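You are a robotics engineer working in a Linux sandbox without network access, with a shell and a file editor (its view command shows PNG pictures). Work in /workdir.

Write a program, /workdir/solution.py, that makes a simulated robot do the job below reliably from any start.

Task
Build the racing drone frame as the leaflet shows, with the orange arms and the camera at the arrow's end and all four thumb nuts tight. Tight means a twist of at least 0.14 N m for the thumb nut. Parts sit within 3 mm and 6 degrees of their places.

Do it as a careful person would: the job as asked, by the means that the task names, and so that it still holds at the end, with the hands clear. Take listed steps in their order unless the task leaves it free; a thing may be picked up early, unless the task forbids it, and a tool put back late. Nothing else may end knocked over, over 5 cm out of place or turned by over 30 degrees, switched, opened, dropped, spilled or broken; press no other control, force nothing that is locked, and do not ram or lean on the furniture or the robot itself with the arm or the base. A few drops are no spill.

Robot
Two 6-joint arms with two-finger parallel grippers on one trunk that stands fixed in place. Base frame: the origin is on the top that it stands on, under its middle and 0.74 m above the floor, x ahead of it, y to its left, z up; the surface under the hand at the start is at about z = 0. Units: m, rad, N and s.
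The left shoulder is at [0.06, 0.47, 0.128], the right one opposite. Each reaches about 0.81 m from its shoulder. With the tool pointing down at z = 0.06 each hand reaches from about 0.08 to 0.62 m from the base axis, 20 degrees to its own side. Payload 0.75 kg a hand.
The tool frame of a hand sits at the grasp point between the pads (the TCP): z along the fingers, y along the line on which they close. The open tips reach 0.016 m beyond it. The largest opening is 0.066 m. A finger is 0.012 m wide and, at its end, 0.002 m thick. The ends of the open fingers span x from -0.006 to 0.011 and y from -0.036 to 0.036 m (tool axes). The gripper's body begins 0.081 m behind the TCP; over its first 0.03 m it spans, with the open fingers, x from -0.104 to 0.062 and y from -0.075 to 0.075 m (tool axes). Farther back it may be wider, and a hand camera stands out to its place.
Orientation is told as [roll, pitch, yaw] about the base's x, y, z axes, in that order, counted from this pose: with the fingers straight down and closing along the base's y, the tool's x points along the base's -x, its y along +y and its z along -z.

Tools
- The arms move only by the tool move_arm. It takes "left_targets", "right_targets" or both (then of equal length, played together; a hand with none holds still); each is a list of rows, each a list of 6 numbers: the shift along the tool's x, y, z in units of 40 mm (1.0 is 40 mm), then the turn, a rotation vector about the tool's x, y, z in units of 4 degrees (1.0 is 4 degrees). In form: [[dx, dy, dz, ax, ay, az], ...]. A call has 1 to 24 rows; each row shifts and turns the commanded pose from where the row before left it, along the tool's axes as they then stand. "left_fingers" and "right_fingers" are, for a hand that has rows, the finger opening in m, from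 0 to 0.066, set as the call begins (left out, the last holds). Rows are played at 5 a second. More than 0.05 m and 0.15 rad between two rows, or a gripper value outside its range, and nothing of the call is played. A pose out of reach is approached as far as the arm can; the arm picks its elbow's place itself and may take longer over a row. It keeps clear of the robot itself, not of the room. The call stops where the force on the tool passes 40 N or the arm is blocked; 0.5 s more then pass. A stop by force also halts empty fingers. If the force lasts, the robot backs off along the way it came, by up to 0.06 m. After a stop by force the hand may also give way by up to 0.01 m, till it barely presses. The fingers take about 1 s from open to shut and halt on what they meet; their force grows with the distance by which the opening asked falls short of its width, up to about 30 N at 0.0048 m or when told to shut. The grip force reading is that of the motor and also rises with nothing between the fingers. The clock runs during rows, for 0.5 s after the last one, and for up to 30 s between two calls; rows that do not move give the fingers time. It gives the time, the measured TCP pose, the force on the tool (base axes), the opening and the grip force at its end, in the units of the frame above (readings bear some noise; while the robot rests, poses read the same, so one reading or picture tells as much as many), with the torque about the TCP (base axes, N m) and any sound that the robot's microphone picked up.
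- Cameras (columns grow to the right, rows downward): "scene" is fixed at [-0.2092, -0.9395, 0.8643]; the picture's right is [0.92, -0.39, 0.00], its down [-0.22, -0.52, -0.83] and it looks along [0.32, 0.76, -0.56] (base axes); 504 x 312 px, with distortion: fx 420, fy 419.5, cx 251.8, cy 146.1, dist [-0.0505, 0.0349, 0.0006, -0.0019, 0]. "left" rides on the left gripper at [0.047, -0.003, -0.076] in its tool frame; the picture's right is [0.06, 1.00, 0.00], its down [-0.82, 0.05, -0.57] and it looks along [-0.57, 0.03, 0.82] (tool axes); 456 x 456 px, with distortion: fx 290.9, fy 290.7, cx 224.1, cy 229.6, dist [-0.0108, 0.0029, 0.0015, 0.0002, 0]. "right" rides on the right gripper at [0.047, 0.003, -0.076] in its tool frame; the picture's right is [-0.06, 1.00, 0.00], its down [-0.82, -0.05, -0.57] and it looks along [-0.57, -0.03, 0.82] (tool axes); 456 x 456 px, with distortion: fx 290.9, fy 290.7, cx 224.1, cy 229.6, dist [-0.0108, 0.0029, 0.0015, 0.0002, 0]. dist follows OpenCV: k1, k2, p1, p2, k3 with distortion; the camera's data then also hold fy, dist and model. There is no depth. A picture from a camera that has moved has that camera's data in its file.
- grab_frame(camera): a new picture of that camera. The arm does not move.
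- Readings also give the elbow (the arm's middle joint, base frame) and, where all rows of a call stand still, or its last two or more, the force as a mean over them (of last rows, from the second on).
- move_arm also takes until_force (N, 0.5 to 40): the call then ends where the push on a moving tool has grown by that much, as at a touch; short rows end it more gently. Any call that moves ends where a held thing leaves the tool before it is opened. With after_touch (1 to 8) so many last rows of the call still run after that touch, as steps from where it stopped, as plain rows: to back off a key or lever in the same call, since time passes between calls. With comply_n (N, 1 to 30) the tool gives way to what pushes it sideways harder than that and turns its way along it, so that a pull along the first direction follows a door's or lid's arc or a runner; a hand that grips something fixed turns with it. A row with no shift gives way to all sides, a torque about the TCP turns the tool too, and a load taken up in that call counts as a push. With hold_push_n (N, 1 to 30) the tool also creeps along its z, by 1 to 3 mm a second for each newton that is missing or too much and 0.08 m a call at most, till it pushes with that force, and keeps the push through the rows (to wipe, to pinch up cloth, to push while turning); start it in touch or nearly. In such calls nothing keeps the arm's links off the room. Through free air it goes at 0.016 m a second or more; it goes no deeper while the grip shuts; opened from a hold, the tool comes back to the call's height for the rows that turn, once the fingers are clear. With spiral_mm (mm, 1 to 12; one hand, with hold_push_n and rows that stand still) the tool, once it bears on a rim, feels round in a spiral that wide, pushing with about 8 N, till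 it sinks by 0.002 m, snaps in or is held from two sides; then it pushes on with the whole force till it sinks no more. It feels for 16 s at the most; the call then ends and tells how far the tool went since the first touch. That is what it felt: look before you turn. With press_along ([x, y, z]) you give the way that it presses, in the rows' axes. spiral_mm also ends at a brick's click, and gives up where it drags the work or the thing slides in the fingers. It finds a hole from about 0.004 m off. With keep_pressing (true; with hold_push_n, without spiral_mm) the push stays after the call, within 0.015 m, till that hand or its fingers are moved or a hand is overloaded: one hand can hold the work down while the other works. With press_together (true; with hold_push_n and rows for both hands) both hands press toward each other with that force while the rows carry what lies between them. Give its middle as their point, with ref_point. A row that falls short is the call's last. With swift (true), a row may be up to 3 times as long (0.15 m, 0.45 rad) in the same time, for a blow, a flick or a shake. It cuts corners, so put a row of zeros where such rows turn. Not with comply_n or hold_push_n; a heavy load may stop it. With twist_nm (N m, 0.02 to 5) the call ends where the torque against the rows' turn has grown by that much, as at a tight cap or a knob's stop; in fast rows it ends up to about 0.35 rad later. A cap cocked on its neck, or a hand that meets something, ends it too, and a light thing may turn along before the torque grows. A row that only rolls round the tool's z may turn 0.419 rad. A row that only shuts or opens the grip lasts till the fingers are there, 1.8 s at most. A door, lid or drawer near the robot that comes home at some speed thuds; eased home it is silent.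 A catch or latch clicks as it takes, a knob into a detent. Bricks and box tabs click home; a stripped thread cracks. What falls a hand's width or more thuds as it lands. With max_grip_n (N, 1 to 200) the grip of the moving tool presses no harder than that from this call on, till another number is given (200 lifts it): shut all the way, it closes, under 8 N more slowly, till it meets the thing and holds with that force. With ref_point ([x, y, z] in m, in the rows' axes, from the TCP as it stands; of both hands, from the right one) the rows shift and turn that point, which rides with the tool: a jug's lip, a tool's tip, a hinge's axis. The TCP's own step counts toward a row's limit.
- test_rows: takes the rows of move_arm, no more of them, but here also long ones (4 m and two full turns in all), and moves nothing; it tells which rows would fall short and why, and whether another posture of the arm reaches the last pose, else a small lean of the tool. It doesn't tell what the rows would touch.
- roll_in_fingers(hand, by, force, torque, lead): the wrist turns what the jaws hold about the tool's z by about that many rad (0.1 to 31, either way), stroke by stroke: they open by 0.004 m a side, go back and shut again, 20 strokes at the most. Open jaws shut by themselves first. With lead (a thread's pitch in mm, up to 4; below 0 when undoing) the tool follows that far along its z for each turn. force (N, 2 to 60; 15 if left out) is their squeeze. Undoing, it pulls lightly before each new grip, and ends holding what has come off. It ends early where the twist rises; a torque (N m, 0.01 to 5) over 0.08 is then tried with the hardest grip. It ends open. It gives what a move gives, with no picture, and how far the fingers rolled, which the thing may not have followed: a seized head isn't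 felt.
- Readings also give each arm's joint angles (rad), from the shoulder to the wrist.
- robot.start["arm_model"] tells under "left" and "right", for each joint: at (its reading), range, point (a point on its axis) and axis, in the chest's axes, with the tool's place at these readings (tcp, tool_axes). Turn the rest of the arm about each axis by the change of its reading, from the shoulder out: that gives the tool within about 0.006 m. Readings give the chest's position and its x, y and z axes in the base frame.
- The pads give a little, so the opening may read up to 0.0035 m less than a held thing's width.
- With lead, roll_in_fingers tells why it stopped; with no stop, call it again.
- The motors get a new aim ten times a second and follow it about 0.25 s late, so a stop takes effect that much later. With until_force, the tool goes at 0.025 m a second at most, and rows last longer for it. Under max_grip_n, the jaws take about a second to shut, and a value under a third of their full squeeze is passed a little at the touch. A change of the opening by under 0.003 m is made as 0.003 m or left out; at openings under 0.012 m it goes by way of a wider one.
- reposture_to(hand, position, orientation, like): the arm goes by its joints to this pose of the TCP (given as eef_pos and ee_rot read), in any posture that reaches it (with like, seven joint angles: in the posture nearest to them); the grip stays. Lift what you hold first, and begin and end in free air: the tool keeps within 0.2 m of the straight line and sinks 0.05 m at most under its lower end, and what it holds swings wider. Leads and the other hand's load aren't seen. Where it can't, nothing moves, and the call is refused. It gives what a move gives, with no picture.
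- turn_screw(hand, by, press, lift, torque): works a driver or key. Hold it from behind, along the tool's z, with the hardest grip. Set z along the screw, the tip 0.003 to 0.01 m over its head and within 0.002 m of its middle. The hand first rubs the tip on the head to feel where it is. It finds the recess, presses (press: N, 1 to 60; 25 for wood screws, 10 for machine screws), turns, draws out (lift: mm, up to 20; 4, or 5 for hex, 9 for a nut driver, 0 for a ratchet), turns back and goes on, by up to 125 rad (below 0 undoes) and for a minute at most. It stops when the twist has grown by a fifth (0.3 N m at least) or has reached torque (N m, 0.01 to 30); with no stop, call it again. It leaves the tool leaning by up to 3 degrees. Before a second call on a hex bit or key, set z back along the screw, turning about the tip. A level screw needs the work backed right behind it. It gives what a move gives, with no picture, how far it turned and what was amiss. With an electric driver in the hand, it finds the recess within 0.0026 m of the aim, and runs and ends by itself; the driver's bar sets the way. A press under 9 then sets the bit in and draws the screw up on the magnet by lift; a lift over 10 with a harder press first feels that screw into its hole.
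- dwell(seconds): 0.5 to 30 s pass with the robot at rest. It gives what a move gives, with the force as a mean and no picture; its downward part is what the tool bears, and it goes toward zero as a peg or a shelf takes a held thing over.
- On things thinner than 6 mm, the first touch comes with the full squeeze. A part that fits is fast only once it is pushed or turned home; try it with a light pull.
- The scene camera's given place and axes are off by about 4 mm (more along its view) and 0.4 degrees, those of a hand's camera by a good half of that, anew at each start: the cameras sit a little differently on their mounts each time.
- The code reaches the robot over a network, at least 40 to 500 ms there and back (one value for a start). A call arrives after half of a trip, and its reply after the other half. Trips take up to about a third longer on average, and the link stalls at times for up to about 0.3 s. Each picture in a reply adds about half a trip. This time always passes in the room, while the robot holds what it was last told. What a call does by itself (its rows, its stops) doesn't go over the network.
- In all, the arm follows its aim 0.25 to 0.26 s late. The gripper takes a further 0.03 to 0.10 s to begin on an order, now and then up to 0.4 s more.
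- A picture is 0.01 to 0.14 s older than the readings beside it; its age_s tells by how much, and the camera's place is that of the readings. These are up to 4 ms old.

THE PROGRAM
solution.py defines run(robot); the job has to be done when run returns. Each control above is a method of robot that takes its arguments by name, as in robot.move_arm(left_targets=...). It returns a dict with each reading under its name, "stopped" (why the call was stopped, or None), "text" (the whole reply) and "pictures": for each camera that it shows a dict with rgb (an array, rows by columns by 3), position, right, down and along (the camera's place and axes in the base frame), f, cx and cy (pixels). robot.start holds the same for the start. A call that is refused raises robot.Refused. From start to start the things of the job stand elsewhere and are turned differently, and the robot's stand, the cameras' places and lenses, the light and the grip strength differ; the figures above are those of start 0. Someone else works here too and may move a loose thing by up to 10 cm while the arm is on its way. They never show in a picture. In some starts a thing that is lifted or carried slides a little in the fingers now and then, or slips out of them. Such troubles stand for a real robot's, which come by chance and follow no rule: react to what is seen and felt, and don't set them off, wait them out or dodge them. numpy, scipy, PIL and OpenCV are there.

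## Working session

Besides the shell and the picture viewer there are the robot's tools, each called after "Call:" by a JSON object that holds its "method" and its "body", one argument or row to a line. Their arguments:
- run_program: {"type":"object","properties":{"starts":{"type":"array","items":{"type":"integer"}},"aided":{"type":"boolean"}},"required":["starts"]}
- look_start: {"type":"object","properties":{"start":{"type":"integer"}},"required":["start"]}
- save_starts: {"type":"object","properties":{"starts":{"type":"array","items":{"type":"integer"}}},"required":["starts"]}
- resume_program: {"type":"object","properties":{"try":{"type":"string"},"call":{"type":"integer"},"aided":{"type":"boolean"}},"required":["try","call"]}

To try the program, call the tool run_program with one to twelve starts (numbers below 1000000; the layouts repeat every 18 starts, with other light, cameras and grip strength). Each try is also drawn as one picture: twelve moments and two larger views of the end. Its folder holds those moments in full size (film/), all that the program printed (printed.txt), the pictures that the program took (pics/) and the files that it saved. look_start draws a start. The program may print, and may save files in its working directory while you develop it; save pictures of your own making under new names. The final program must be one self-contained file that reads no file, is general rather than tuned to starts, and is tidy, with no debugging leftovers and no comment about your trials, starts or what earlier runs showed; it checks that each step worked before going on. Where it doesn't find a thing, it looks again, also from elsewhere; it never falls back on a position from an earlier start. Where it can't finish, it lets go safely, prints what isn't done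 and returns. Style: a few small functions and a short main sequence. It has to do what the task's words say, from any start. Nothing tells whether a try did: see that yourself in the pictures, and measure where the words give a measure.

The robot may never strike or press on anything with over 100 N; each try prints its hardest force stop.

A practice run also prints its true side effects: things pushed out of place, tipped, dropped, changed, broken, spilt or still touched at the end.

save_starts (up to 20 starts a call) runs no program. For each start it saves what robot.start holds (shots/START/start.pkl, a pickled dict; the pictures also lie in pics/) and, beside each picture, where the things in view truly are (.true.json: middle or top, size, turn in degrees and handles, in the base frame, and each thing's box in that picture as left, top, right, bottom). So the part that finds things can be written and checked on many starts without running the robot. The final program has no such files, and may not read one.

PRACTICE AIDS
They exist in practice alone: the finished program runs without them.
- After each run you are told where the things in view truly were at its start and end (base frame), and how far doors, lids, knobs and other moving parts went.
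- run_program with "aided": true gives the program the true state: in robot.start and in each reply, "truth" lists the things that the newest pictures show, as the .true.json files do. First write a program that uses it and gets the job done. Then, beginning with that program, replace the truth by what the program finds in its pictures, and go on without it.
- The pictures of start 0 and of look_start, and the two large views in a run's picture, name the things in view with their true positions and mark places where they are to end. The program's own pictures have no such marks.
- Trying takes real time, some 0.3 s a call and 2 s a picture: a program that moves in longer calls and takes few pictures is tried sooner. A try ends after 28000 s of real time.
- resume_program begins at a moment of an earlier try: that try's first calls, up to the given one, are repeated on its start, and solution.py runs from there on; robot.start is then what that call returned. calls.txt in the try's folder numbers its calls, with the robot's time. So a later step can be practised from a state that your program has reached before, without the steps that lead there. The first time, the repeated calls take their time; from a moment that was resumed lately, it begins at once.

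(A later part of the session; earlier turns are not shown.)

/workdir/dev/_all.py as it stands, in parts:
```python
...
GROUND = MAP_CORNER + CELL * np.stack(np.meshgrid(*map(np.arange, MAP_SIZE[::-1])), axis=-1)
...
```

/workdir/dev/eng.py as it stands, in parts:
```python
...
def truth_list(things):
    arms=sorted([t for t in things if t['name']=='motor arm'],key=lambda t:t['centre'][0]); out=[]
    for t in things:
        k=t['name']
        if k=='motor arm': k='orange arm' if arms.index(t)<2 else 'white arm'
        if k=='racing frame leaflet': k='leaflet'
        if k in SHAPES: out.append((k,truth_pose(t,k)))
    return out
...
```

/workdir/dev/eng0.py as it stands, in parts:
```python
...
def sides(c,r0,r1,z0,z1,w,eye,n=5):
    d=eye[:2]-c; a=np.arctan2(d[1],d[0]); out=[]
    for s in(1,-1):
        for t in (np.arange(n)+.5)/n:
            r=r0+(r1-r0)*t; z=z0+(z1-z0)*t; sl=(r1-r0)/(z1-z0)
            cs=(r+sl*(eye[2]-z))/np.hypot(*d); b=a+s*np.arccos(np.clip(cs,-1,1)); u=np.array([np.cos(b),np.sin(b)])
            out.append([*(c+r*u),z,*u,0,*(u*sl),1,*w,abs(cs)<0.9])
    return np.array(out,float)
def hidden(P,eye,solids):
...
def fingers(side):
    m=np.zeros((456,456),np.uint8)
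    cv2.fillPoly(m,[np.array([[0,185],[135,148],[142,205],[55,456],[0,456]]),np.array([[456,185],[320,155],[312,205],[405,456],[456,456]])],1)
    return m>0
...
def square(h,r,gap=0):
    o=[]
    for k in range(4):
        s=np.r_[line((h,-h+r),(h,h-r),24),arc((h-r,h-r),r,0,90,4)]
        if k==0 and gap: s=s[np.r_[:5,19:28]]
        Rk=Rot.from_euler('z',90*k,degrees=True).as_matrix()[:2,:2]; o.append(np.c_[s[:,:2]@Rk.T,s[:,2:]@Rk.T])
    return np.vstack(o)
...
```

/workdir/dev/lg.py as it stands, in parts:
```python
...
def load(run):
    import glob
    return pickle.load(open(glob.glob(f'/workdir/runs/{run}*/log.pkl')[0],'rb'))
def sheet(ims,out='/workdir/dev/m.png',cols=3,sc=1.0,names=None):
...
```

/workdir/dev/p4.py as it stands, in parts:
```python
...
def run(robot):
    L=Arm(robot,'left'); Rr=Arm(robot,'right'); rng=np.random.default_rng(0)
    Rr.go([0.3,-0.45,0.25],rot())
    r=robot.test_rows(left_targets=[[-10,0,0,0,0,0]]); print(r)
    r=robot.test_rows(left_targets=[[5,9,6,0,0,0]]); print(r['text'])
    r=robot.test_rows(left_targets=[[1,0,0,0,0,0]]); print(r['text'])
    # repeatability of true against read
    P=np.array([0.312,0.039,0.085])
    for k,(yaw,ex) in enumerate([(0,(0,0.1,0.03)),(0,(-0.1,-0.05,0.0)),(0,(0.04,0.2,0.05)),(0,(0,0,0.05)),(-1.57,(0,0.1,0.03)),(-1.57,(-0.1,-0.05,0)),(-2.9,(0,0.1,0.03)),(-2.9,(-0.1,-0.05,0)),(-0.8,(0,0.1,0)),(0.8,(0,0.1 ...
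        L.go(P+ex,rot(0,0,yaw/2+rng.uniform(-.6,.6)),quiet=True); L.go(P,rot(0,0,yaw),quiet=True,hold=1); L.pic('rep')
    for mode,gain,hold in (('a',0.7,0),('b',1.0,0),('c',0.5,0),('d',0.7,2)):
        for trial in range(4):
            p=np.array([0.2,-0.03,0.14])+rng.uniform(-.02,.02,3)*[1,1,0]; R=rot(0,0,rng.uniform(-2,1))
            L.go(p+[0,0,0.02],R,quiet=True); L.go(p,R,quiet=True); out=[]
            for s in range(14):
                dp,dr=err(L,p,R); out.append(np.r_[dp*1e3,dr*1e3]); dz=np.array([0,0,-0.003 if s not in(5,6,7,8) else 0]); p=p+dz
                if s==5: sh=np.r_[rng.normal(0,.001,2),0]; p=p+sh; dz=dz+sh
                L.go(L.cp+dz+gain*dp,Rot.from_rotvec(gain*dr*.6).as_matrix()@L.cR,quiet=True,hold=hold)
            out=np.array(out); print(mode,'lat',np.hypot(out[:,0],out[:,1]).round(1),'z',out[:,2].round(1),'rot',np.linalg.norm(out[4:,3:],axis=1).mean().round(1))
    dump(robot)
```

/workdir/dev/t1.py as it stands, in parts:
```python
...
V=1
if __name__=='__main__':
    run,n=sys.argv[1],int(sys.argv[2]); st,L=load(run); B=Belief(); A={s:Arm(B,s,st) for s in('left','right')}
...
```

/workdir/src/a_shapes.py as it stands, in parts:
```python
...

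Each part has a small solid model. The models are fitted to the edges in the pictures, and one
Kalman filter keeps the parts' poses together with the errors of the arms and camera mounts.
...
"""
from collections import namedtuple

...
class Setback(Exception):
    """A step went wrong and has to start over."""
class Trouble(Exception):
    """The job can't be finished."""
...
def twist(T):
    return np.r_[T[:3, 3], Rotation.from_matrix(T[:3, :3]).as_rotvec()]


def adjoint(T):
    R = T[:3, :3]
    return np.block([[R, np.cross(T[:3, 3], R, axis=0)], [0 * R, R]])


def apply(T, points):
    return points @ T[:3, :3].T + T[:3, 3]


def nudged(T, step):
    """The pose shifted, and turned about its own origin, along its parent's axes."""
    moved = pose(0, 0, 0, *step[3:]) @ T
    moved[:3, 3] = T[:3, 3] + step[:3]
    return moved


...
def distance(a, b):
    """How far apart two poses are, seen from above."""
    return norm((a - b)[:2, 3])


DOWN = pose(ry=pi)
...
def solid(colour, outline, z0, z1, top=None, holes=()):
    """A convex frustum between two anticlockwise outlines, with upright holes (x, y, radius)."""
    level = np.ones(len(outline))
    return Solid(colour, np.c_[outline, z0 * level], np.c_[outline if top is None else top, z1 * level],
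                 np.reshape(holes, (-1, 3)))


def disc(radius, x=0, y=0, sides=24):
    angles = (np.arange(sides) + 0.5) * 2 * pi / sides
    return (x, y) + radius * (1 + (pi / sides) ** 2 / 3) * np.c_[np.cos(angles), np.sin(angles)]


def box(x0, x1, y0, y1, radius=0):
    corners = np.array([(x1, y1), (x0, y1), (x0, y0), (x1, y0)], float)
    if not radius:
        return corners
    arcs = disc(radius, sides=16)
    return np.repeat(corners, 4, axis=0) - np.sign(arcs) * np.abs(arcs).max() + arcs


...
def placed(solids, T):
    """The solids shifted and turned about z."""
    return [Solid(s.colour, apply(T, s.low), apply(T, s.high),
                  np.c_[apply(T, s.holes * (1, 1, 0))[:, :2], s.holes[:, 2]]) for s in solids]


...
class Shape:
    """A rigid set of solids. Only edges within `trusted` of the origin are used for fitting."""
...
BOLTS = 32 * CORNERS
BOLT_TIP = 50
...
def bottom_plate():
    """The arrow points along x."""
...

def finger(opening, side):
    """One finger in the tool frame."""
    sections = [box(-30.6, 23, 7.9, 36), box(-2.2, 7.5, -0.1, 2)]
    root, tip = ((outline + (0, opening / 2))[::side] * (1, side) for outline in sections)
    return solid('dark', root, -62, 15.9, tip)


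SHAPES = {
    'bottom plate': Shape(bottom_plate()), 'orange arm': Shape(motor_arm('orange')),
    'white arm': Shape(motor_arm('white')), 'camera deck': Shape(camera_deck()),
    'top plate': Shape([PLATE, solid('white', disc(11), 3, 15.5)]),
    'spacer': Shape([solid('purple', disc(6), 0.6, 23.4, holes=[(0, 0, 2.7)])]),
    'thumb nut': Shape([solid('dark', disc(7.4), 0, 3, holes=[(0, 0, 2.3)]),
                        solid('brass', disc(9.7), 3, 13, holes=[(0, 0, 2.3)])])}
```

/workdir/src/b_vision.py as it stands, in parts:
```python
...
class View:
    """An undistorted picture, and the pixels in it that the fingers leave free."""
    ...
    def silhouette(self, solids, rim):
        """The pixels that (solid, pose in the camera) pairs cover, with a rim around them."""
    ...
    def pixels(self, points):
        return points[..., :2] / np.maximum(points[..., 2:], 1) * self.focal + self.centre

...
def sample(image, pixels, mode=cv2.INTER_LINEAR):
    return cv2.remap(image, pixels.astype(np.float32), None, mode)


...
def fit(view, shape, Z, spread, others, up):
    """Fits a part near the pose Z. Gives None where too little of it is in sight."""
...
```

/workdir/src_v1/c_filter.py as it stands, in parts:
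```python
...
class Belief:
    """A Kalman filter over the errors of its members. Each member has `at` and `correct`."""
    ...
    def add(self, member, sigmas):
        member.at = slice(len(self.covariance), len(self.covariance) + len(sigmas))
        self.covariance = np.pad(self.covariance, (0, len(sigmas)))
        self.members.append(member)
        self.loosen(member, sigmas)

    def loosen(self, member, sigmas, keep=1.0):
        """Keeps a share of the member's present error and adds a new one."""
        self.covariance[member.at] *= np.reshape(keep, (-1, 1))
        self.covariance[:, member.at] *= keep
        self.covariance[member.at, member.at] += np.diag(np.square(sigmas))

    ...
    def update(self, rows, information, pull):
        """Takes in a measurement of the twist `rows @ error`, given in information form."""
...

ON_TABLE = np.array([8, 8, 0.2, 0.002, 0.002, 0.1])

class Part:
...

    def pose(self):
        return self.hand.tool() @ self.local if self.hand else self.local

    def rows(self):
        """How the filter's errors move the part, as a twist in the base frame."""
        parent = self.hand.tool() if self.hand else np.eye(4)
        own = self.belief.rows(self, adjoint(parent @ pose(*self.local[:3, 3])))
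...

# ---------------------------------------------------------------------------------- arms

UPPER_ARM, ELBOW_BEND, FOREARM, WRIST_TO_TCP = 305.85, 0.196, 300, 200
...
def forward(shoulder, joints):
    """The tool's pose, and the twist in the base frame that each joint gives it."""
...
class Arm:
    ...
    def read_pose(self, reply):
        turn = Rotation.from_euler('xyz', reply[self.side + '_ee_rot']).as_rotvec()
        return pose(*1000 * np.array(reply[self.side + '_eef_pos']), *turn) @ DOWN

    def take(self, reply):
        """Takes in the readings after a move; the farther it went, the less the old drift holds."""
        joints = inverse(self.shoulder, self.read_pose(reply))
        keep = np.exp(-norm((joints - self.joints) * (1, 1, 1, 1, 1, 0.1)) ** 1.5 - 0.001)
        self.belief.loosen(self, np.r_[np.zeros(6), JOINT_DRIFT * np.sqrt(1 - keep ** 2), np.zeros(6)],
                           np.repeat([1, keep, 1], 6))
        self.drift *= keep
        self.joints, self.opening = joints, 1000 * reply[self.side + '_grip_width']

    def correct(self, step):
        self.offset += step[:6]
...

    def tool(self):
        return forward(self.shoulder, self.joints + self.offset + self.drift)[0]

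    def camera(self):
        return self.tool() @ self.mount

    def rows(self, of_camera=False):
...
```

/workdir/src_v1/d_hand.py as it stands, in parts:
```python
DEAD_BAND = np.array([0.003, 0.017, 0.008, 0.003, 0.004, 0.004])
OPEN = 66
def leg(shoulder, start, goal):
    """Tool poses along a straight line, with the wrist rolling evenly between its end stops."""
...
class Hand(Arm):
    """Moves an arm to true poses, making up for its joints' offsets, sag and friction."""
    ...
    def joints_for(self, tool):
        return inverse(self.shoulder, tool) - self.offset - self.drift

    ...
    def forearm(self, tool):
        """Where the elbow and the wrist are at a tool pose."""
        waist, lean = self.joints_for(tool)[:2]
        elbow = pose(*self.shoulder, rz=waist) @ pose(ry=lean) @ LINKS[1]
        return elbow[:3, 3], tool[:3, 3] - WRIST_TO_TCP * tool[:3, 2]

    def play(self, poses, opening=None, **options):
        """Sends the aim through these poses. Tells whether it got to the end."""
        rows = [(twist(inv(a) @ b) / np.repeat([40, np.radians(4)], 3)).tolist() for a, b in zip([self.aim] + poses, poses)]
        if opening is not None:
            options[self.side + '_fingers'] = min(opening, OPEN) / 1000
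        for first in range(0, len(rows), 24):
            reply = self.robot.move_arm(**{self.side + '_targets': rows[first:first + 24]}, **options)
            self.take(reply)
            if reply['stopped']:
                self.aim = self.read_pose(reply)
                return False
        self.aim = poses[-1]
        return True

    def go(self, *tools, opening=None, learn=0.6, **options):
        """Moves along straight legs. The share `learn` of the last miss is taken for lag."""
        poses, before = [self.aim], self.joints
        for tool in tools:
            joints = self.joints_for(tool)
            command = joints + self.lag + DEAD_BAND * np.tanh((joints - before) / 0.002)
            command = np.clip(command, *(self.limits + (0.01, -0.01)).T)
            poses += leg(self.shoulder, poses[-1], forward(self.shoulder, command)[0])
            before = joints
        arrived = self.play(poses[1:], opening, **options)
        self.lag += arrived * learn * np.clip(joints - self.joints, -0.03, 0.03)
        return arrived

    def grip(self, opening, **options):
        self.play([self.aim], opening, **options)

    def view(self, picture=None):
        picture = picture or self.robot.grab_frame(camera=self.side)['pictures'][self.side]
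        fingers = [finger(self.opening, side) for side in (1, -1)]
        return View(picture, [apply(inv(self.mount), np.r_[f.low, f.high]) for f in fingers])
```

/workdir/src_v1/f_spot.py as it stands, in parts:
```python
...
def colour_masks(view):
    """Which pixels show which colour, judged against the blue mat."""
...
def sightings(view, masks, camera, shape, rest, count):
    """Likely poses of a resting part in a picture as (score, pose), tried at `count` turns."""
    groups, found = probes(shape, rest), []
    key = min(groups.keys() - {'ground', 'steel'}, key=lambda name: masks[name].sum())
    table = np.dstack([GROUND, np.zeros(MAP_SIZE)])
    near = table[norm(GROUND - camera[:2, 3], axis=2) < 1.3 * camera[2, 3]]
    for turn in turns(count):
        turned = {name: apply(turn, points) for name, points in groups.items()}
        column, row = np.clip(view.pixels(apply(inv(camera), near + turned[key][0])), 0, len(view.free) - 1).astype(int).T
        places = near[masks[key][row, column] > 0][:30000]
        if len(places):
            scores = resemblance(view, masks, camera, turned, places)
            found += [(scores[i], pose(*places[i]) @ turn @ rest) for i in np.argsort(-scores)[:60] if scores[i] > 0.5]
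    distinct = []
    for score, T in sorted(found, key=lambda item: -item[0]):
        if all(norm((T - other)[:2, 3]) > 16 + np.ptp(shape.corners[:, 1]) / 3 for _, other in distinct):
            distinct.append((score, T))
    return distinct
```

```bash
cd /workdir && python - <<'E'
def sub(f,a,b):
    s=open(f).read(); assert a in s,(f,a); open(f,'w').write(s.replace(a,b))
f='src/c_filter.py'
s=open(f).read()
a=s.index('ON_TABLE = '); b=s.index('# ---------------------------------------------------------------------------------- arms')
s=s[:a]+'''ON_TABLE = np.array([1.2, 1.2, 0.1, 0.001, 0.001, 0.02])
HELD = np.array([1, 0.6, 1, 0.02, 0.025, 0.03])


class Part:
    """A thing on the table, or with a holder: a hand or the frame. `local` is its pose there.

    `quality` tells how well it was recognised, and is zero while its place is unknown.
    """

    def __init__(self, belief, kind, shape):
        self.belief, self.kind, self.shape = belief, kind, shape
        self.holder, self.local, self.quality = None, np.eye(4), 0
        belief.add(self, np.zeros(6))

    def place(self, holder, where, sigmas):
        self.holder, self.local = holder, where
        self.belief.loosen(self, sigmas, keep=0)

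    def jolt(self):
        """How far it may slide or be pushed between two looks."""
        return 3.5 * (HELD if self.holder else ON_TABLE)

    def correct(self, step):
        self.local = nudged(self.local, step)

    def pose(self):
        return self.holder.pose() @ self.local if self.holder else self.local

    def rows(self):
        """How the filter's errors move the part, as a twist in the base frame."""
        parent = self.holder.pose() if self.holder else np.eye(4)
        own = self.belief.rows(self, adjoint(parent @ pose(*self.local[:3, 3])))
        return own + self.holder.rows() if self.holder else own

    def seen_from(self, hand):
        """Its pose in a hand's camera, and how the filter's errors move it there, along its own axes."""
        T = self.pose()
        return inv(hand.camera()) @ T, adjoint(inv(T)) @ (self.rows() - hand.rows(of_camera=True))


'''+s[b:]
s=s.replace('''    def tool(self):
        return forward(self.shoulder, self.joints + self.offset + self.drift)[0]

    def camera(self):
        return self.tool() @ self.mount
''','''    def pose(self):
        return forward(self.shoulder, self.joints + self.offset + self.drift)[0]

    def camera(self):
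        return self.pose() @ self.mount
''')
s=s.replace('''        self.joints, self.opening = joints, 1000 * reply[self.side + '_grip_width']
''','''        self.joints, self.opening = joints, 1000 * reply[self.side + '_grip_width']
        self.torque = -self.read_pose(reply)[:3, 2] @ reply[self.side + '_torque']
''')
open(f,'w').write(s)

f='src/d_hand.py'
s=open(f).read()
a=s.index('    def play(self')
s=s[:a]+'''    def play(self, poses, opening=None, **options):
        """Sends the aim through these poses. Gives the reason if it was stopped on the way."""
        steps = [twist(inv(a) @ b) for a, b in zip([self.aim] + poses, poses)]
        rows = (steps / np.repeat([40, np.radians(4)], 3)).tolist()
        if opening is not None:
            options[self.side + '_fingers'] = min(opening, OPEN) / 1000
        for first in range(0, len(rows), 24):
            reply = self.robot.move_arm(**{self.side + '_targets': rows[first:first + 24]}, **options)
            self.take(reply)
            if reply['stopped']:
                self.aim = self.read_pose(reply)
                return reply['stopped']
        self.aim = poses[-1]
        return None

    def go(self, *tools, opening=None, learn=0.6):
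        """Moves along straight legs. The share `learn` of the last miss is taken for lag."""
        poses, before = [self.aim], self.joints
        for tool in tools:
            joints = self.joints_for(tool)
            command = joints + self.lag + DEAD_BAND * np.tanh((joints - before) / 0.002)
            command = np.clip(command, *(self.limits + (0.01, -0.01)).T)
            poses += leg(self.shoulder, poses[-1], forward(self.shoulder, command)[0])
            before = joints
        stopped = self.play(poses[1:], opening)
        if stopped:
            raise Setback(stopped)
        self.lag += learn * np.clip(joints - self.joints, -0.03, 0.03)

    def settle(self, goal, tolerance):
        """Goes to a pose, and again while the joints stick short of it. Gives the distance left."""
        for _ in range(4):
            self.go(goal)
            miss = (inv(goal) @ self.pose())[:3, 3]
            if norm(miss[:2]) < tolerance and abs(miss[2]) < 2 * tolerance:
                break
        return norm(miss)

    def roll(self, angle, pitch=0, **options):
        """Turns the tool about its axis, along a thread of that pitch. Gives the reason if it was stopped."""
        angles = np.linspace(0, angle, int(abs(angle) / 0.41) + 2)[1:]
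        return self.play([self.aim @ pose(z=pitch * a / (2 * pi), rz=a) for a in angles], **options)

    def grip(self, opening):
        self.play([self.aim], opening)

    def view(self):
        picture = self.robot.grab_frame(camera=self.side)['pictures'][self.side]
        return View(picture, [(f, inv(self.mount)) for f in fingers(self.opening)])
'''
open(f,'w').write(s)
sub('src/a_shapes.py','''def finger(opening, side):
    """One finger in the tool frame."""
    sections = [box(-30.6, 23, 7.9, 36), box(-2.2, 7.5, -0.1, 2)]
    root, tip = ((outline + (0, opening / 2))[::side] * (1, side) for outline in sections)
    return solid('dark', root, -62, 15.9, tip)
''','''def fingers(opening):
    """The two fingers in the tool frame."""
    root, tip = box(-30.6, 23, 7.9, 36) + (0, opening / 2), box(-2.2, 7.5, -0.1, 2) + (0, opening / 2)
    return [solid('dark', root[::side] * (1, side), -62, 15.9, tip[::side] * (1, side)) for side in (1, -1)]
''')
E
cat > src/e_steps.py <<'E'


# ---------------------------------------------------------------------------------- the job

def leaflet_steps():
    """Each part's kind and its seat on the bottom plate, in the leaflet's order."""
    def on_bolts(z):
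        return [pose(x, y, z, rz=np.arctan2(y, x)) for x, y in BOLTS]
    return [*zip(['orange arm'] * 2 + ['white arm'] * 2, on_bolts(4)), ('camera deck', pose(z=13)),
            *(('spacer', seat) for seat in on_bolts(16)), ('top plate', pose(z=40)),
            *(('thumb nut', seat) for seat in on_bolts(43))]


def turns(count):
    return [pose(rz=2 * pi * k / count) for k in range(count)]


def grasp(x, y, tips, yaw=0, lean=0):
    """A tool pose on a part, with the fingertips at the given height."""
    return pose(x, y, tips + 3, rz=yaw) @ pose(ry=lean) @ pose(z=13) @ DOWN


def leaning(tips, *leans):
    return [grasp(0, 0, tips, 0, sign * lean) for lean in leans for sign in (1, -1)]


STEPS = leaflet_steps()
FINISHED = Shape(bottom_plate() + [s for kind, seat in STEPS for s in placed(SHAPES[kind].solids, seat)])
ROUND = 'spacer', 'thumb nut'

# Per kind: the width between the pads, the grasps to mount it with, further ones to shift it with,
# the turns that leave it looking the same, and the ways it can lie on the table, upright first.
Handling = namedtuple('Handling', 'width grasps other_grasps aliases rests')
ARM_HANDLING = Handling(13.2, [grasp(29, 0, 1.5)], [grasp(32, 0, 1.5, pi)], turns(1), [pose(z=1, ry=-0.038)])
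HANDLING = {
    'bottom plate': Handling(5, [grasp(x, y, 24, np.arctan2(y, x) + k * pi / 2) for x, y in BOLTS for k in (1, -1)],
                             [], turns(1), turns(1)),
    'orange arm': ARM_HANDLING, 'white arm': ARM_HANDLING,
    'camera deck': Handling(30, [grasp(0, 0, 7, yaw) for yaw in (0, pi)],
                            [turn @ held for turn in turns(2) for held in leaning(9, 0.2)], turns(1), turns(1)),
    'top plate': Handling(22, [grasp(0, 0, 5.5)], leaning(6, 0.2), turns(4), turns(1)),
    'spacer': Handling(12, [grasp(0, 0, 11)], leaning(10, 0.35, 0.8),
                       turns(16) + [pose(z=24, rx=pi) @ turn for turn in turns(16)], [pose(), pose(-12, 0, 6, ry=pi / 2)]),
    'thumb nut': Handling(19.4, [grasp(0, 0, 4.5)], leaning(4.5, 0.35, 0.8, pi - 0.8), turns(16),
                          [pose(), pose(-7, 0, 9.7, ry=pi / 2), pose(z=13, ry=pi)])}
E
cat > src/f_map.py <<'E'


# ---------------------------------------------------------------------------------- room to move

CELL, MAP_CORNER, MAP_SIZE = 3, np.array([-150, -690]), (460, 320)
TABLE = np.dstack([*np.meshgrid(*map(np.arange, MAP_SIZE[::-1])), np.zeros(MAP_SIZE)]) * CELL + (*MAP_CORNER, 0)
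WHITE_STRIP = 260  # up to this x the table may be white, beyond it lies the mat
ROBOT_PARTS = [(Shape([solid('dark', disc(radius), 0, height)]), pose(x, y))
               for x, y, radius, height in ((0, 0, 45, 900), (60, 470, 60, 200), (60, -470, 60, 200))]


def cells(points):
    """The map's column and row under each point."""
    return np.clip((points[..., :2] - MAP_CORNER) / CELL + 0.5, 0, np.array(MAP_SIZE[::-1]) - 1).astype(np.int32)


def relief(items):
    """A height map of (shape, pose) pairs."""
    heights = np.zeros(MAP_SIZE, np.float32)
    blocks = [apply(T, np.r_[s.low, s.high]) for shape, T in items for s in shape.solids]
    for block in sorted(blocks, key=lambda block: block[:, 2].max()):
        cv2.fillConvexPoly(heights, cv2.convexHull(cells(block)), block[:, 2].max())
    return heights


def widened(heights, margin):
    size = 2 * round(margin / CELL) + 1
    return cv2.dilate(heights, cv2.getStructuringElement(cv2.MORPH_ELLIPSE, (size, size)))


def footprint(shape, T, margin=0):
    return widened(relief([(shape, T)]), margin) > 0


def patches(mask, rows, columns):
    """Those areas of a mask that are at least so many cells in size."""
    return cv2.morphologyEx(mask.astype(np.uint8), cv2.MORPH_OPEN, np.ones((rows, columns), np.uint8))


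def foreign_heights(mat, white):
    """Guesses the heights of what covers the table. A wide band ahead is the foot of a standing leaflet."""
    leaflets = np.maximum.accumulate(patches(~mat & (TABLE[..., 0] > WHITE_STRIP + 60), 41, 3), axis=1)
    slopes = np.minimum(20 * leaflets + 1.8 * CELL * np.cumsum(leaflets, axis=1), 275)
    return np.maximum(slopes, 30 * patches(~mat & ~white, 3, 3)).astype(np.float32)


def gripper_points(opening):
    """Points on the fingers, the gripper's body and its camera, in the tool frame."""
    rings = np.vstack([np.linspace(f.low, f.high, 14) for f in fingers(opening)])
    body = np.mgrid[-104:70:9j, -75:75:7j, -81:-141:2j].reshape(3, -1).T
    return np.vstack([*rings, *(rings + np.roll(rings, 1, axis=1)) / 2, body])


class Room:
    """Rates tool poses by how near they come to things and to the ends of the arm's joints."""

    def __init__(self, heights, opening, *loads):
        self.layers = np.stack([widened(heights, margin) for margin in (3, 9, 18)], axis=-1)
        self.points = np.vstack([gripper_points(opening), *loads])

    def cost(self, hand, tool, impossible=np.inf):
        slack = hand.slack(tool)
        if slack < 0.1:
            return impossible
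        points = np.r_[apply(tool, self.points), np.linspace(*hand.forearm(tool), 8)]
        column, row = cells(points).T
        hits = (self.layers[row, column] > points[:, 2:]).any(0)
        return impossible if hits[0] else 3 * hits[1] + hits[2] + 5 * max(0.4 - slack, 0) + 20 * abs(tool[2, 1])


def cheapest(options, further_cost=lambda thing: 0):
    """The best of some (cost, thing) pairs. Further costs are worked out only while they can matter."""
    best = np.inf, None
    for cost, thing in sorted(options, key=lambda option: option[0]):
        if cost < best[0]:
            best = min(best, (cost + further_cost(thing), thing), key=lambda option: option[0])
    return best
E
python - <<'E'
f='/workdir/src/f_spot.py'
s=open(f).read()
s=s.replace('''    table = np.dstack([GROUND, np.zeros(MAP_SIZE)])
    near = table[norm(GROUND - camera[:2, 3], axis=2) < 1.3 * camera[2, 3]]
''','''    near = TABLE[norm(TABLE - camera[:3, 3], axis=2) < 1.65 * camera[2, 3]]
''').replace("norm((T - other)[:2, 3])","distance(T, other)")
open(f,'w').write(s)
E
cat > src/g_bench.py <<'E'


# ---------------------------------------------------------------------------------- the bench

MEASURING_ERROR = np.diag(np.square([0.15] * 3 + [0.002] * 3))
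SIGHTING_ERROR = np.diag(np.square([2.5, 2.5, 3, 0.015, 0.015, 0.12]))
ANYWHERE = np.array([60, 60, 0.2, 0.002, 0.002, 0.5])
GOOD_MATCH, GOOD_SIGHTING, SURPRISING = 0.45, 0.6, 40


class Bench:
    """The hands, the parts, and what the cameras have shown of them and of the table."""

    def __init__(self, robot):
        self.belief = Belief()
        self.hands = [Hand(robot, self.belief, side) for side in ('left', 'right')]
        self.parts = [Part(self.belief, kind, SHAPES[kind]) for kind in ['bottom plate'] + [kind for kind, _ in STEPS]]
        self.frame, self.nuts, self.site = self.parts[0], [], None
        self.shots, self.mat, self.foreign = [], np.zeros(MAP_SIZE, bool), np.zeros(MAP_SIZE, np.float32)
        for hand in self.hands:
            own = Part(self.belief, 'fingers', Shape(fingers(hand.opening)))
            own.holder = hand
            self.measure(hand, View(robot.start['pictures'][hand.side], []), own)

    def known(self):
        return [part for part in self.parts if part.quality]

    def loose(self, kind=None):
        """The known parts that are still to be mounted."""
        return [part for part in self.known() if part not in (self.frame, *self.nuts) and kind in (None, part.kind)]

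    def held(self, hand):
        return [part for part in self.parts if part.holder is hand]

    def heights(self, *ignored):
        """A height map of all that stands on the table."""
        standing = [(part.shape, part.pose()) for part in self.known()
                    if part not in ignored and part.holder not in self.hands]
        return np.maximum(self.foreign, relief(standing + ROBOT_PARTS))

    def near(self, hand, reach):
        """The known parts around a hand's camera, the largest first."""
        parts = [part for part in self.known() if norm((part.pose() - hand.camera())[:3, 3]) < reach]
        return sorted(parts, key=lambda part: -len(part.shape.edges))

    def absorb(self, hand, part, found):
        """Corrects the belief by a fit. One that surprises it shows that the part has moved."""
        Z, rows = part.seen_from(hand)
        soften = inv(np.eye(6) + found.information @ MEASURING_ERROR)
        information = soften @ found.information
        pull = soften @ found.pull + information @ twist(inv(Z) @ found.pose)
        scatter = information + information @ self.belief.spread(rows) @ information + 1e-6 * np.eye(6)
        if pull @ inv(scatter) @ pull > SURPRISING and part.quality:
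            self.belief.loosen(part, part.jolt())
        self.belief.update(rows, information, pull)

    def measure(self, hand, view, part, insist=False):
        """Fits a part where it is believed, or with `insist` also around there. Gives the match, or None if hidden."""
        camera = hand.camera()
        Z, rows = part.seen_from(hand)
        others = [(other.shape, inv(camera) @ other.pose()) for other in self.known()
                  if other is not part and distance(other.pose(), part.pose()) < 200]
        spread, moved = self.belief.spread(rows), rows[:, part.at] * part.jolt()
        found = fit(view, part.shape, Z, spread, others, camera[2, :3])
        if found and insist and found.match < 0.8:
            second = fit(view, part.shape, Z, spread + moved @ moved.T, others, camera[2, :3])
            found = second if second and second.match > found.match + 0.08 else found
        if found and found.match > GOOD_MATCH:
            self.absorb(hand, part, found)
        return found and found.match

    def watch(self, hand, *parts):
        """Takes a picture and measures these parts and those near by. One that has gone is a setback."""
        view = hand.view()
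        for part in dict.fromkeys([*parts, *self.near(hand, 260)]):
            match = self.measure(hand, view, part, part in parts)
            if part in parts and part.quality and match is not None and match < GOOD_MATCH:
                part.quality = 0
                raise Setback(f'the {part.kind} is not where it should be')

    def scan(self, hand, kinds, toppled):
        """Takes a picture, looks for parts of these kinds anywhere in it, and adds it to the table's map."""
        view = hand.view()
        for part in self.near(hand, 600):
            match = self.measure(hand, view, part)
            part.quality *= 0.5 if match is not None and match < 0.3 else 1
        masks, camera, finds = colour_masks(view), hand.camera(), []
        for kind, shape in {part.kind: part.shape for part in self.parts if part.kind in kinds}.items():
            for rest in HANDLING[kind].rests[:None if toppled else 1]:
                for score, T in sightings(view, masks, camera, shape, rest, 1 if kind in ROUND and rest[2, 2] ** 2 > 0.5 else 48):
                    found = fit(view, shape, inv(camera) @ T, SIGHTING_ERROR, [], camera[2, :3])
                    if found:
                        likely = (0.7 if abs(T[1, 3]) > 490 else 1) * (1 if rest[2, 2] > 0.5 else 0.95)
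                        finds.append((score * found.match * likely, kind, T, found))
        for find in sorted(finds, key=lambda find: -find[0]):
            if find[0] > GOOD_SIGHTING:
                self.admit(hand, *find)
        covered = view.silhouette([(s, part.seen_from(hand)[0]) for part in self.known() for s in part.shape.solids], 17)
        self.shots.append((hand, hand.joints + hand.drift, view, np.dstack([masks['ground'] | covered, masks['white']])))
        self.chart()

    def admit(self, hand, quality, kind, T, found):
        """Takes a find for one of the parts, unless that part or another in its place was seen better."""
        alike = [part for part in self.parts if part.kind == kind and part not in self.nuts]
        area = footprint(alike[0].shape, T)
        rivals = [part for part in self.known() if distance(part.pose(), T) < 200
                  and (area & footprint(part.shape, part.pose())).sum() > min(area.sum() / 5, 12)]
        part = min([rival for rival in rivals if rival in alike] or alike, key=lambda part: part.quality)
        if all(rival.quality < quality for rival in [part, *rivals]):
            for rival in rivals:
                rival.quality = 0
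            part.place(None, T, ANYWHERE)
            self.absorb(hand, part, found)
            part.quality = quality

    def chart(self):
        """Maps the table anew from all scans, with what is known by now of the arms' errors."""
        seen = np.zeros((*MAP_SIZE, 2), np.uint8)
        for hand, joints, view, masks in self.shots:
            camera = forward(hand.shoulder, joints + hand.offset)[0] @ hand.mount
            seen |= sample(masks, view.pixels(apply(inv(camera), TABLE)), cv2.INTER_NEAREST)
        self.mat = patches(seen[..., 0] == 0, 2, 2) == 0
        self.foreign = foreign_heights(self.mat, seen[..., 1] > 0)
E
cat > src/h_plan.py <<'E'


# ---------------------------------------------------------------------------------- plans

Plan = namedtuple('Plan', 'part hand alias grasp goal')
CLEARANCE = 11  # how much wider than a part the fingers open


def by_distance(bench, T):
    """The hands, the one with the nearer shoulder first."""
    return sorted(bench.hands, key=lambda hand: distance(T, pose(*hand.shoulder)))


def mounting_hands(bench, kind):
    """The hands that have to reach all seats of a kind."""
    return bench.hands[:1] if kind.endswith('arm') else bench.hands


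def room_for(bench, part):
    return Room(bench.heights(part), HANDLING[part.kind].width + CLEARANCE)


def best_plan(bench, part, grasps, goals):
    """The cheapest way to carry a part to one of the goals. Both they and the plan come with their cost."""
    room, plans = room_for(bench, part), []
    for hand in bench.hands:
        for held in grasps:
            taking, alias = cheapest((room.cost(hand, part.pose() @ alias @ held), alias)
                                     for alias in HANDLING[part.kind].aliases)
            if taking < np.inf:
                leaving, goal = cheapest(goals, lambda goal: room.cost(hand, goal @ held))
                effort = distance(part.pose(), pose(*hand.shoulder)) / 200 + 4 * norm(held[:2, 2])
                plans.append((taking + leaving + effort, Plan(part, hand, alias, held, goal)))
    return cheapest(plans)


def seat_choices(kind, seat):
    """The turns at which a part may go on its seat, as (cost, pose) pairs."""
    if kind in ROUND:
        return [(abs(yaw), seat @ pose(rz=yaw)) for yaw in (0, -0.4, 0.4)]
    return [(0, seat @ alias) for alias in HANDLING[kind].aliases]


def fence_choices(frame, nut):
    """Tool poses astride the motor that lies opposite a nut, leaning away from it, as (cost, pose) pairs."""
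    opposite = frame @ pose(rz=np.arctan2(-nut[1, 3], -nut[0, 3]))
    return [(abs(lean - 0.5), opposite @ grasp(124.5, 0, 7, 0, lean)) for lean in (0.5, 0.65, 0.35)]


def site_cost(bench, site, room):
    """How awkward it is to build the frame there."""
    cost = 0
    for kind, seat in STEPS[:5] + STEPS[-4:]:
        for hand in mounting_hands(bench, kind):
            cost += min(extra + room.cost(hand, choice @ held, 20)
                        for extra, choice in seat_choices(kind, site @ seat) for held in HANDLING[kind].grasps)
        if kind == 'thumb nut':
            hand = by_distance(bench, site @ seat)[1]
            cost += min(extra + room.cost(hand, tool, 20) for extra, tool in fence_choices(site, seat))
    return cost


def choose_site(bench):
    """Where to build: in reach of both hands, with as little as can be in the way."""
    fixed, plate = bench.heights(*bench.parts), bench.frame.pose()
    areas = [footprint(part.shape, part.pose()) for part in bench.loose()]
    sites = [pose(x, y) @ turn for x in range(180, 281, 20) for y in range(-30, 31, 15) for turn in turns(24)]
    options = []
    for site in [plate] + sites:
        taken = footprint(FINISHED, site, 18)
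        chores = sum((taken & area).any() for area in areas) + (site is not plate) + 10 * fixed[taken].any()
        options.append((2 * chores + norm(twist(inv(plate) @ site)[3:]) / 4, site))
    room = Room(fixed, 30)
    return cheapest(options, lambda site: site_cost(bench, site, room))[1]


def parking_places(bench, part):
    """Free places on the mat, beside the site, from which the part can be mounted, as (cost, pose) pairs."""
    handling, room = HANDLING[part.kind], room_for(bench, part)
    free = bench.mat & (bench.heights(part) == 0) & ~footprint(FINISHED, bench.site)
    gaps, places = CELL * cv2.distanceTransform(free.astype(np.uint8), cv2.DIST_L2, 3), []
    for x, y in np.mgrid[120:421:25, -450:451:25].reshape(2, -1).T:
        for place in (pose(x, y) @ turn @ rest for turn in turns(8) for rest in handling.rests[:2]):
            column, row = cells(apply(place, part.shape.edges[::5, :3])).T
            gap = gaps[row, column].min()
            if gap > 20:
                handy = min(room.cost(hand, place @ held, 10)
                            for hand in mounting_hands(bench, part.kind) for held in handling.grasps)
                places.append((handy + (distance(place, part.pose()) + distance(place, bench.site)) / 200
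                               + max(45 - gap, 0) / 12, place))
    return places
E
cat > src/i_moves.py <<'E'


# ---------------------------------------------------------------------------------- moves

def aloft(hand, tool, height):
    """A pose over this one at that height or more, drawn in to where the arm reaches."""
    T = tool.copy()
    T[2, 3] = max(T[2, 3], height)
    wrist = T[:3, 3] - WRIST_TO_TCP * T[:3, 2] - hand.shoulder
    T[:2, 3] -= wrist[:2] * max(1 - np.sqrt(594 ** 2 - wrist[2] ** 2) / norm(wrist[:2]), 0)
    return T


def travel(bench, hand, goal, opening=None):
    """Goes up, across by the lowest clear route, and down to the goal."""
    heights, routes = bench.heights(), []
    room = Room(heights + 15 * (heights > 0), OPEN, *(apply(p.local, p.shape.edges[::8, :3]) for p in bench.held(hand)))
    for height in (90, 130, 190):
        start, end = aloft(hand, hand.pose(), height), aloft(hand, goal, height)
        lane = [aloft(hand, pose(np.clip(T[0, 3], 200, 360) - T[0, 3]) @ T, height) for T in (start, end)]
        routes += [(height / 50, [start, end]), (height / 50 + 1, [start, *lane, end])]

    def risk(route):
        return sum(room.cost(hand, T, 30) for a, b in zip(route, route[1:]) for T in leg(hand.shoulder, a, b)) / 3
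    hand.go(*cheapest(routes, risk)[1], aloft(hand, goal, 0), opening=opening)


def rest(bench, *hands):
    """Sends hands up to their own sides."""
    for hand in hands:
        goal = pose(260, hand.shoulder[1], 250) @ DOWN
        if norm((hand.pose() - goal)[:3, 3]) > 60:
            travel(bench, hand, goal)


def make_way(bench, hand):
    rest(bench, *(other for other in bench.hands if other is not hand))


def grips(hand, part):
    """Whether the opening fits the part."""
    return -4 < hand.opening - HANDLING[part.kind].width < 2


def pick(bench, plan):
    """Looks at the part from two heights, grips it, lifts it and sees how it sits in the fingers."""
    part, hand = plan.part, plan.hand
    part.local = part.local @ plan.alias

    def before(gap):
        return part.pose() @ plan.grasp @ pose(z=-gap)
    make_way(bench, hand)
    travel(bench, hand, before(70), OPEN)
    bench.belief.loosen(part, ON_TABLE)
    bench.watch(hand, part)
    hand.go(before(28), opening=HANDLING[part.kind].width + CLEARANCE)
    bench.watch(hand, part)
    hand.go(before(5))
    if hand.settle(before(0), 0.6) > 4:
        raise Setback(f'the fingers do not get around the {part.kind}')
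    hand.grip(0)
    if not grips(hand, part):
        part.quality = 0
        raise Setback(f'the fingers missed the {part.kind}')
    local = inv(hand.pose()) @ part.pose()
    local[1, 3] = inv(plan.grasp)[1, 3]
    part.place(hand, local, HELD)
    hand.go(pose(z=25) @ hand.pose())
    bench.watch(hand, part)


def lower(hand, part, goal):
    """Presses the held part lightly down onto its goal. Tells whether it got there."""
    hand.go(pose(z=4) @ goal @ inv(part.local), learn=0.2)
    for push in (2, 4.5, 7):
        hand.go(pose(z=-push) @ goal @ inv(part.local), learn=0)
        if (part.pose() - goal)[2, 3] < 1.3:
            return True
    return False


def let_go(bench, hand, part, holder, where, sigmas):
    """Opens, draws back and sees that the part has stayed."""
    hand.grip(HANDLING[part.kind].width + CLEARANCE)
    part.place(holder, where, sigmas)
    hand.go(aloft(hand, hand.pose() @ pose(z=-45), 0))
    bench.watch(hand, *filter(None, (holder, part)))


def put(bench, hand, part, goal):
    travel(bench, hand, pose(z=20) @ goal @ inv(part.local))
    bench.watch(hand, part)
    lower(hand, part, goal)
    let_go(bench, hand, part, None, goal, 2 * ON_TABLE)


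def carry(bench, plan):
    pick(bench, plan)
    put(bench, plan.hand, plan.part, plan.goal)


def thread_on(bench, hand, part, seat):
    """Feeds the held part over the bolt tips. Tells whether it went on."""
    tips, is_nut = BOLT_TIP - seat[2, 3], part.kind == 'thumb nut'

    def go(height, **options):
        hand.go(bench.frame.pose() @ pose(z=height) @ seat @ inv(part.local), **options)

    def error():
        step = twist(inv(bench.frame.pose() @ seat) @ part.pose())
        return norm(step[:2]) + 30 * abs(step[5]) * (part.kind not in ROUND), step[2]
    go(tips + 14)
    bench.watch(hand, bench.frame, part)
    go(tips + 7)
    go(tips + 3)
    bench.watch(hand, bench.frame, part)
    for _ in range(5):
        if error()[0] > 0.6:
            go(tips + 2.5)
    go(tips - 2, learn=0.3)
    go(tips - 7, learn=0)
    if error()[1] > tips - (1 if is_nut else 5):
        go(tips - 10, learn=0)
    bench.belief.loosen(bench.frame, ON_TABLE / 4)
    bench.watch(hand, bench.frame, part)
    return error()[0] < 1.2 and error()[1] < tips if is_nut else error()[0] < 2.5 and error()[1] < tips - 4.5


def press_home(bench, hand, part, seat):
    """Slides the held part down the bolts, and swivels it a little if it stays on top of a pin."""
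    for swivel in (0, 0, 0.025, -0.025):
        hand.go(bench.frame.pose() @ pose(z=9) @ seat @ inv(part.local), learn=0.3)
        bench.belief.loosen(bench.frame, ON_TABLE / 4)
        bench.watch(hand, bench.frame, part)
        if lower(hand, part, bench.frame.pose() @ seat @ pose(rz=swivel)):
            return


def mount(bench, plan):
    """Brings the held part onto its seat and lets go of it there."""
    part, hand, frame = plan.part, plan.hand, bench.frame
    seat, is_nut = inv(frame.pose()) @ plan.goal, part.kind == 'thumb nut'
    clear = pose(z=BOLT_TIP - seat[2, 3] + 30) @ plan.goal @ inv(part.local)
    travel(bench, hand, clear @ pose(x=40 * part.kind.endswith('arm')))
    bench.belief.loosen(part, HELD / 3)
    bench.watch(hand, frame, part)
    if not any(thread_on(bench, hand, part, seat) for _ in range(4)):
        raise Setback(f'the {part.kind} does not go over the bolts')
    if not is_nut:
        press_home(bench, hand, part, seat)
    let_go(bench, hand, part, frame, seat @ pose(z=NUT_RISE * is_nut), HELD)
E
cat > src/j_nuts.py <<'E'


# ---------------------------------------------------------------------------------- thumb nuts

NUT_RISE, PITCH, STROKE = 4.4, 0.8, 5.4  # a nut starts this high over its seat; a stroke is nearly the wrist's range
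TIGHT, TIGHT_AT_SLIP = 0.21, 0.165  # N m, with a margin for the noise of the reading


def around_nut(bench, hand, nut, roll):
    """The upright tool pose on a nut, with the wrist at this roll angle."""
    tool = pose(*nut.pose()[:3, 3]) @ HANDLING[nut.kind].grasps[0]
    return tool @ pose(rz=roll - hand.joints_for(tool)[5])


def grip_nut(bench, hand, nut, roll):
    """Opens, winds the wrist back to this roll angle, centres on the nut and grips it."""
    hand.grip(HANDLING[nut.kind].width + CLEARANCE)
    hand.roll(roll - hand.joints[5])
    bench.belief.loosen(bench.frame, ON_TABLE / 2)
    bench.watch(hand, nut)
    if (hand.pose() - around_nut(bench, hand, nut, roll))[2, 3] > 10:
        hand.go(pose(z=6) @ around_nut(bench, hand, nut, roll))
    hand.settle(around_nut(bench, hand, nut, roll), 0.8)
    hand.grip(0)
    if not grips(hand, nut):
        raise Setback('the fingers missed the thumb nut')


def turn_nut(bench, hand, nut, angle, **options):
    """Turns the gripped nut. Tells whether it went all the way."""
    before = hand.joints[5]
    stopped = hand.roll(angle, PITCH, **options)
    nut.local[2, 3] = max(nut.local[2, 3] - PITCH * (hand.joints[5] - before) / (2 * pi), STEPS[-1][1][2, 3])
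    bench.belief.loosen(nut, HELD * (0.1, 0.1, 0.3, 0.1, 0.1, 0))
    if not grips(hand, nut):
        raise Setback('the thumb nut slipped from the fingers')
    return not stopped


def spin_nut(bench, hand, nut):
    """One long stroke. Tells whether the nut ran freely."""
    grip_nut(bench, hand, nut, -STROKE / 2)
    return turn_nut(bench, hand, nut, STROKE, twist_nm=0.1)


def torque_in_steps(hand, step, limit):
    """Makes up to seven small steps, until the torque passes the limit. Gives the last readings' mean."""
    torques = []
    while len(torques) < 4 or (len(torques) < 7 and np.mean(torques[-4:]) < limit):
        step()
        torques.append(hand.torque)
    return np.mean(torques[-4:])


def screw_down(bench, hand, nut):
    """Runs the nut down in long strokes, and tightens it in short ones with the pads across the fence's push."""
    radial = bench.frame.pose() @ pose(*nut.local[:3, 3], rz=np.arctan2(*nut.local[1::-1, 3])) @ DOWN
    across = (hand.joints_for(radial)[5] + pi / 2) % pi - pi / 2
    idle = np.mean([torque_in_steps(hand, lambda: hand.roll(0.13), np.inf) for _ in range(2)])
    torque = 0
    for _ in range(25):
        if torque < 0.05 and spin_nut(bench, hand, nut):
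            continue
        grip_nut(bench, hand, nut, across - 0.45)
        before, torque = torque, torque_in_steps(hand, lambda: turn_nut(bench, hand, nut, 0.13), idle + TIGHT) - idle
        if torque > TIGHT or min(before, torque) > TIGHT_AT_SLIP:
            return
    raise Setback('the thumb nut does not get tight')


def draw_back(hand, opening):
    hand.grip(opening)
    hand.go(aloft(hand, hand.pose() @ pose(z=-50), 0))


def set_fence(bench, hand, nut):
    """Puts a hand loosely astride the motor opposite the nut, which keeps the frame from turning."""
    room = Room(bench.heights(bench.frame), 50)

    def astride():
        return cheapest(fence_choices(bench.frame.pose(), nut.local), lambda tool: room.cost(hand, tool, 20))[1]
    make_way(bench, hand)
    travel(bench, hand, astride() @ pose(z=-60), 50)
    bench.watch(hand, bench.frame)
    hand.go(astride() @ pose(z=-8))
    if hand.settle(astride(), 1) > 5:
        raise Setback('the fingers do not get around the motor')
    hand.grip(34)


def tighten(bench, nut):
    hand, other = by_distance(bench, nut.pose())
    set_fence(bench, other, nut)
    travel(bench, hand, pose(z=35) @ around_nut(bench, hand, nut, -STROKE / 2), HANDLING[nut.kind].width + CLEARANCE)
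    screw_down(bench, hand, nut)
    draw_back(hand, HANDLING[nut.kind].width + CLEARANCE)
    draw_back(other, 50)
    bench.belief.loosen(nut, HELD * (0, 0, 2, 0, 0, 0))
    bench.watch(hand, bench.frame, nut)
    if nut.local[2, 3] > STEPS[-1][1][2, 3] + 2:
        raise Trouble('a thumb nut jams above its seat')
E
cat > src/k_main.py <<'E'


# ---------------------------------------------------------------------------------- the steps

LOOKOUTS = (360, 480, -0.5), (380, 270, -1.05), (360, 180, 0), (180, 60, 2.1), (200, 240, 1.05)


def lookout(x, y, yaw, z=250):
    return pose(x, y, z, rz=yaw) @ DOWN @ pose(ry=0.26)


def all_lookouts(bench, turn=0.0):
    """Poses from which each hand looks over its half of the table."""
    return [(hand, lookout(x, side * y, side * (yaw + turn))) for hand, side in zip(bench.hands, (1, -1))
            for x, y, yaw in LOOKOUTS]


def survey(bench):
    for hand, tool in all_lookouts(bench):
        make_way(bench, hand)
        hand.go(tool)
        bench.scan(hand, HANDLING, toppled=False)


def find_lost(bench):
    """Looks for each lost part, first around its last place and then all over the table."""
    for part in bench.parts:
        x, y = part.pose()[:2, 3]
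        close = [(by_distance(bench, part.pose())[0], lookout(np.clip(x, 170, 380), y, yaw, 190)) for yaw in (0, 1.6, -1.6)]
        wide = sorted(all_lookouts(bench, -0.7) + all_lookouts(bench, 0.7), key=lambda item: distance(item[1], part.pose()))
        for hand, tool in close + wide:
            lost = {other.kind for other in bench.parts if not other.quality}
            if part.kind in lost and Room(bench.heights(), OPEN).cost(hand, aloft(hand, tool, 0)) < 3:
                make_way(bench, hand)
                travel(bench, hand, tool, OPEN)
                bench.scan(hand, lost, toppled=True)
        if any(other.kind == part.kind and not other.quality for other in bench.parts):
            raise Trouble(f'a {part.kind} is not to be found')


def free_hands(bench):
    """Sets down what a hand still holds, and draws the hands back."""
    for hand in bench.hands:
        for part in bench.held(hand):
            if hand.opening > HANDLING[part.kind].width / 2:
                room = room_for(bench, part)
                put(bench, hand, part, cheapest(parking_places(bench, part),
                                                lambda place: room.cost(hand, place @ inv(part.local), 30))[1])
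            else:
                part.holder, part.local, part.quality = None, part.pose(), 0
        if hand.pose()[2, 3] < 100:
            draw_back(hand, hand.opening + CLEARANCE)


def attempt(bench, step, *arguments):
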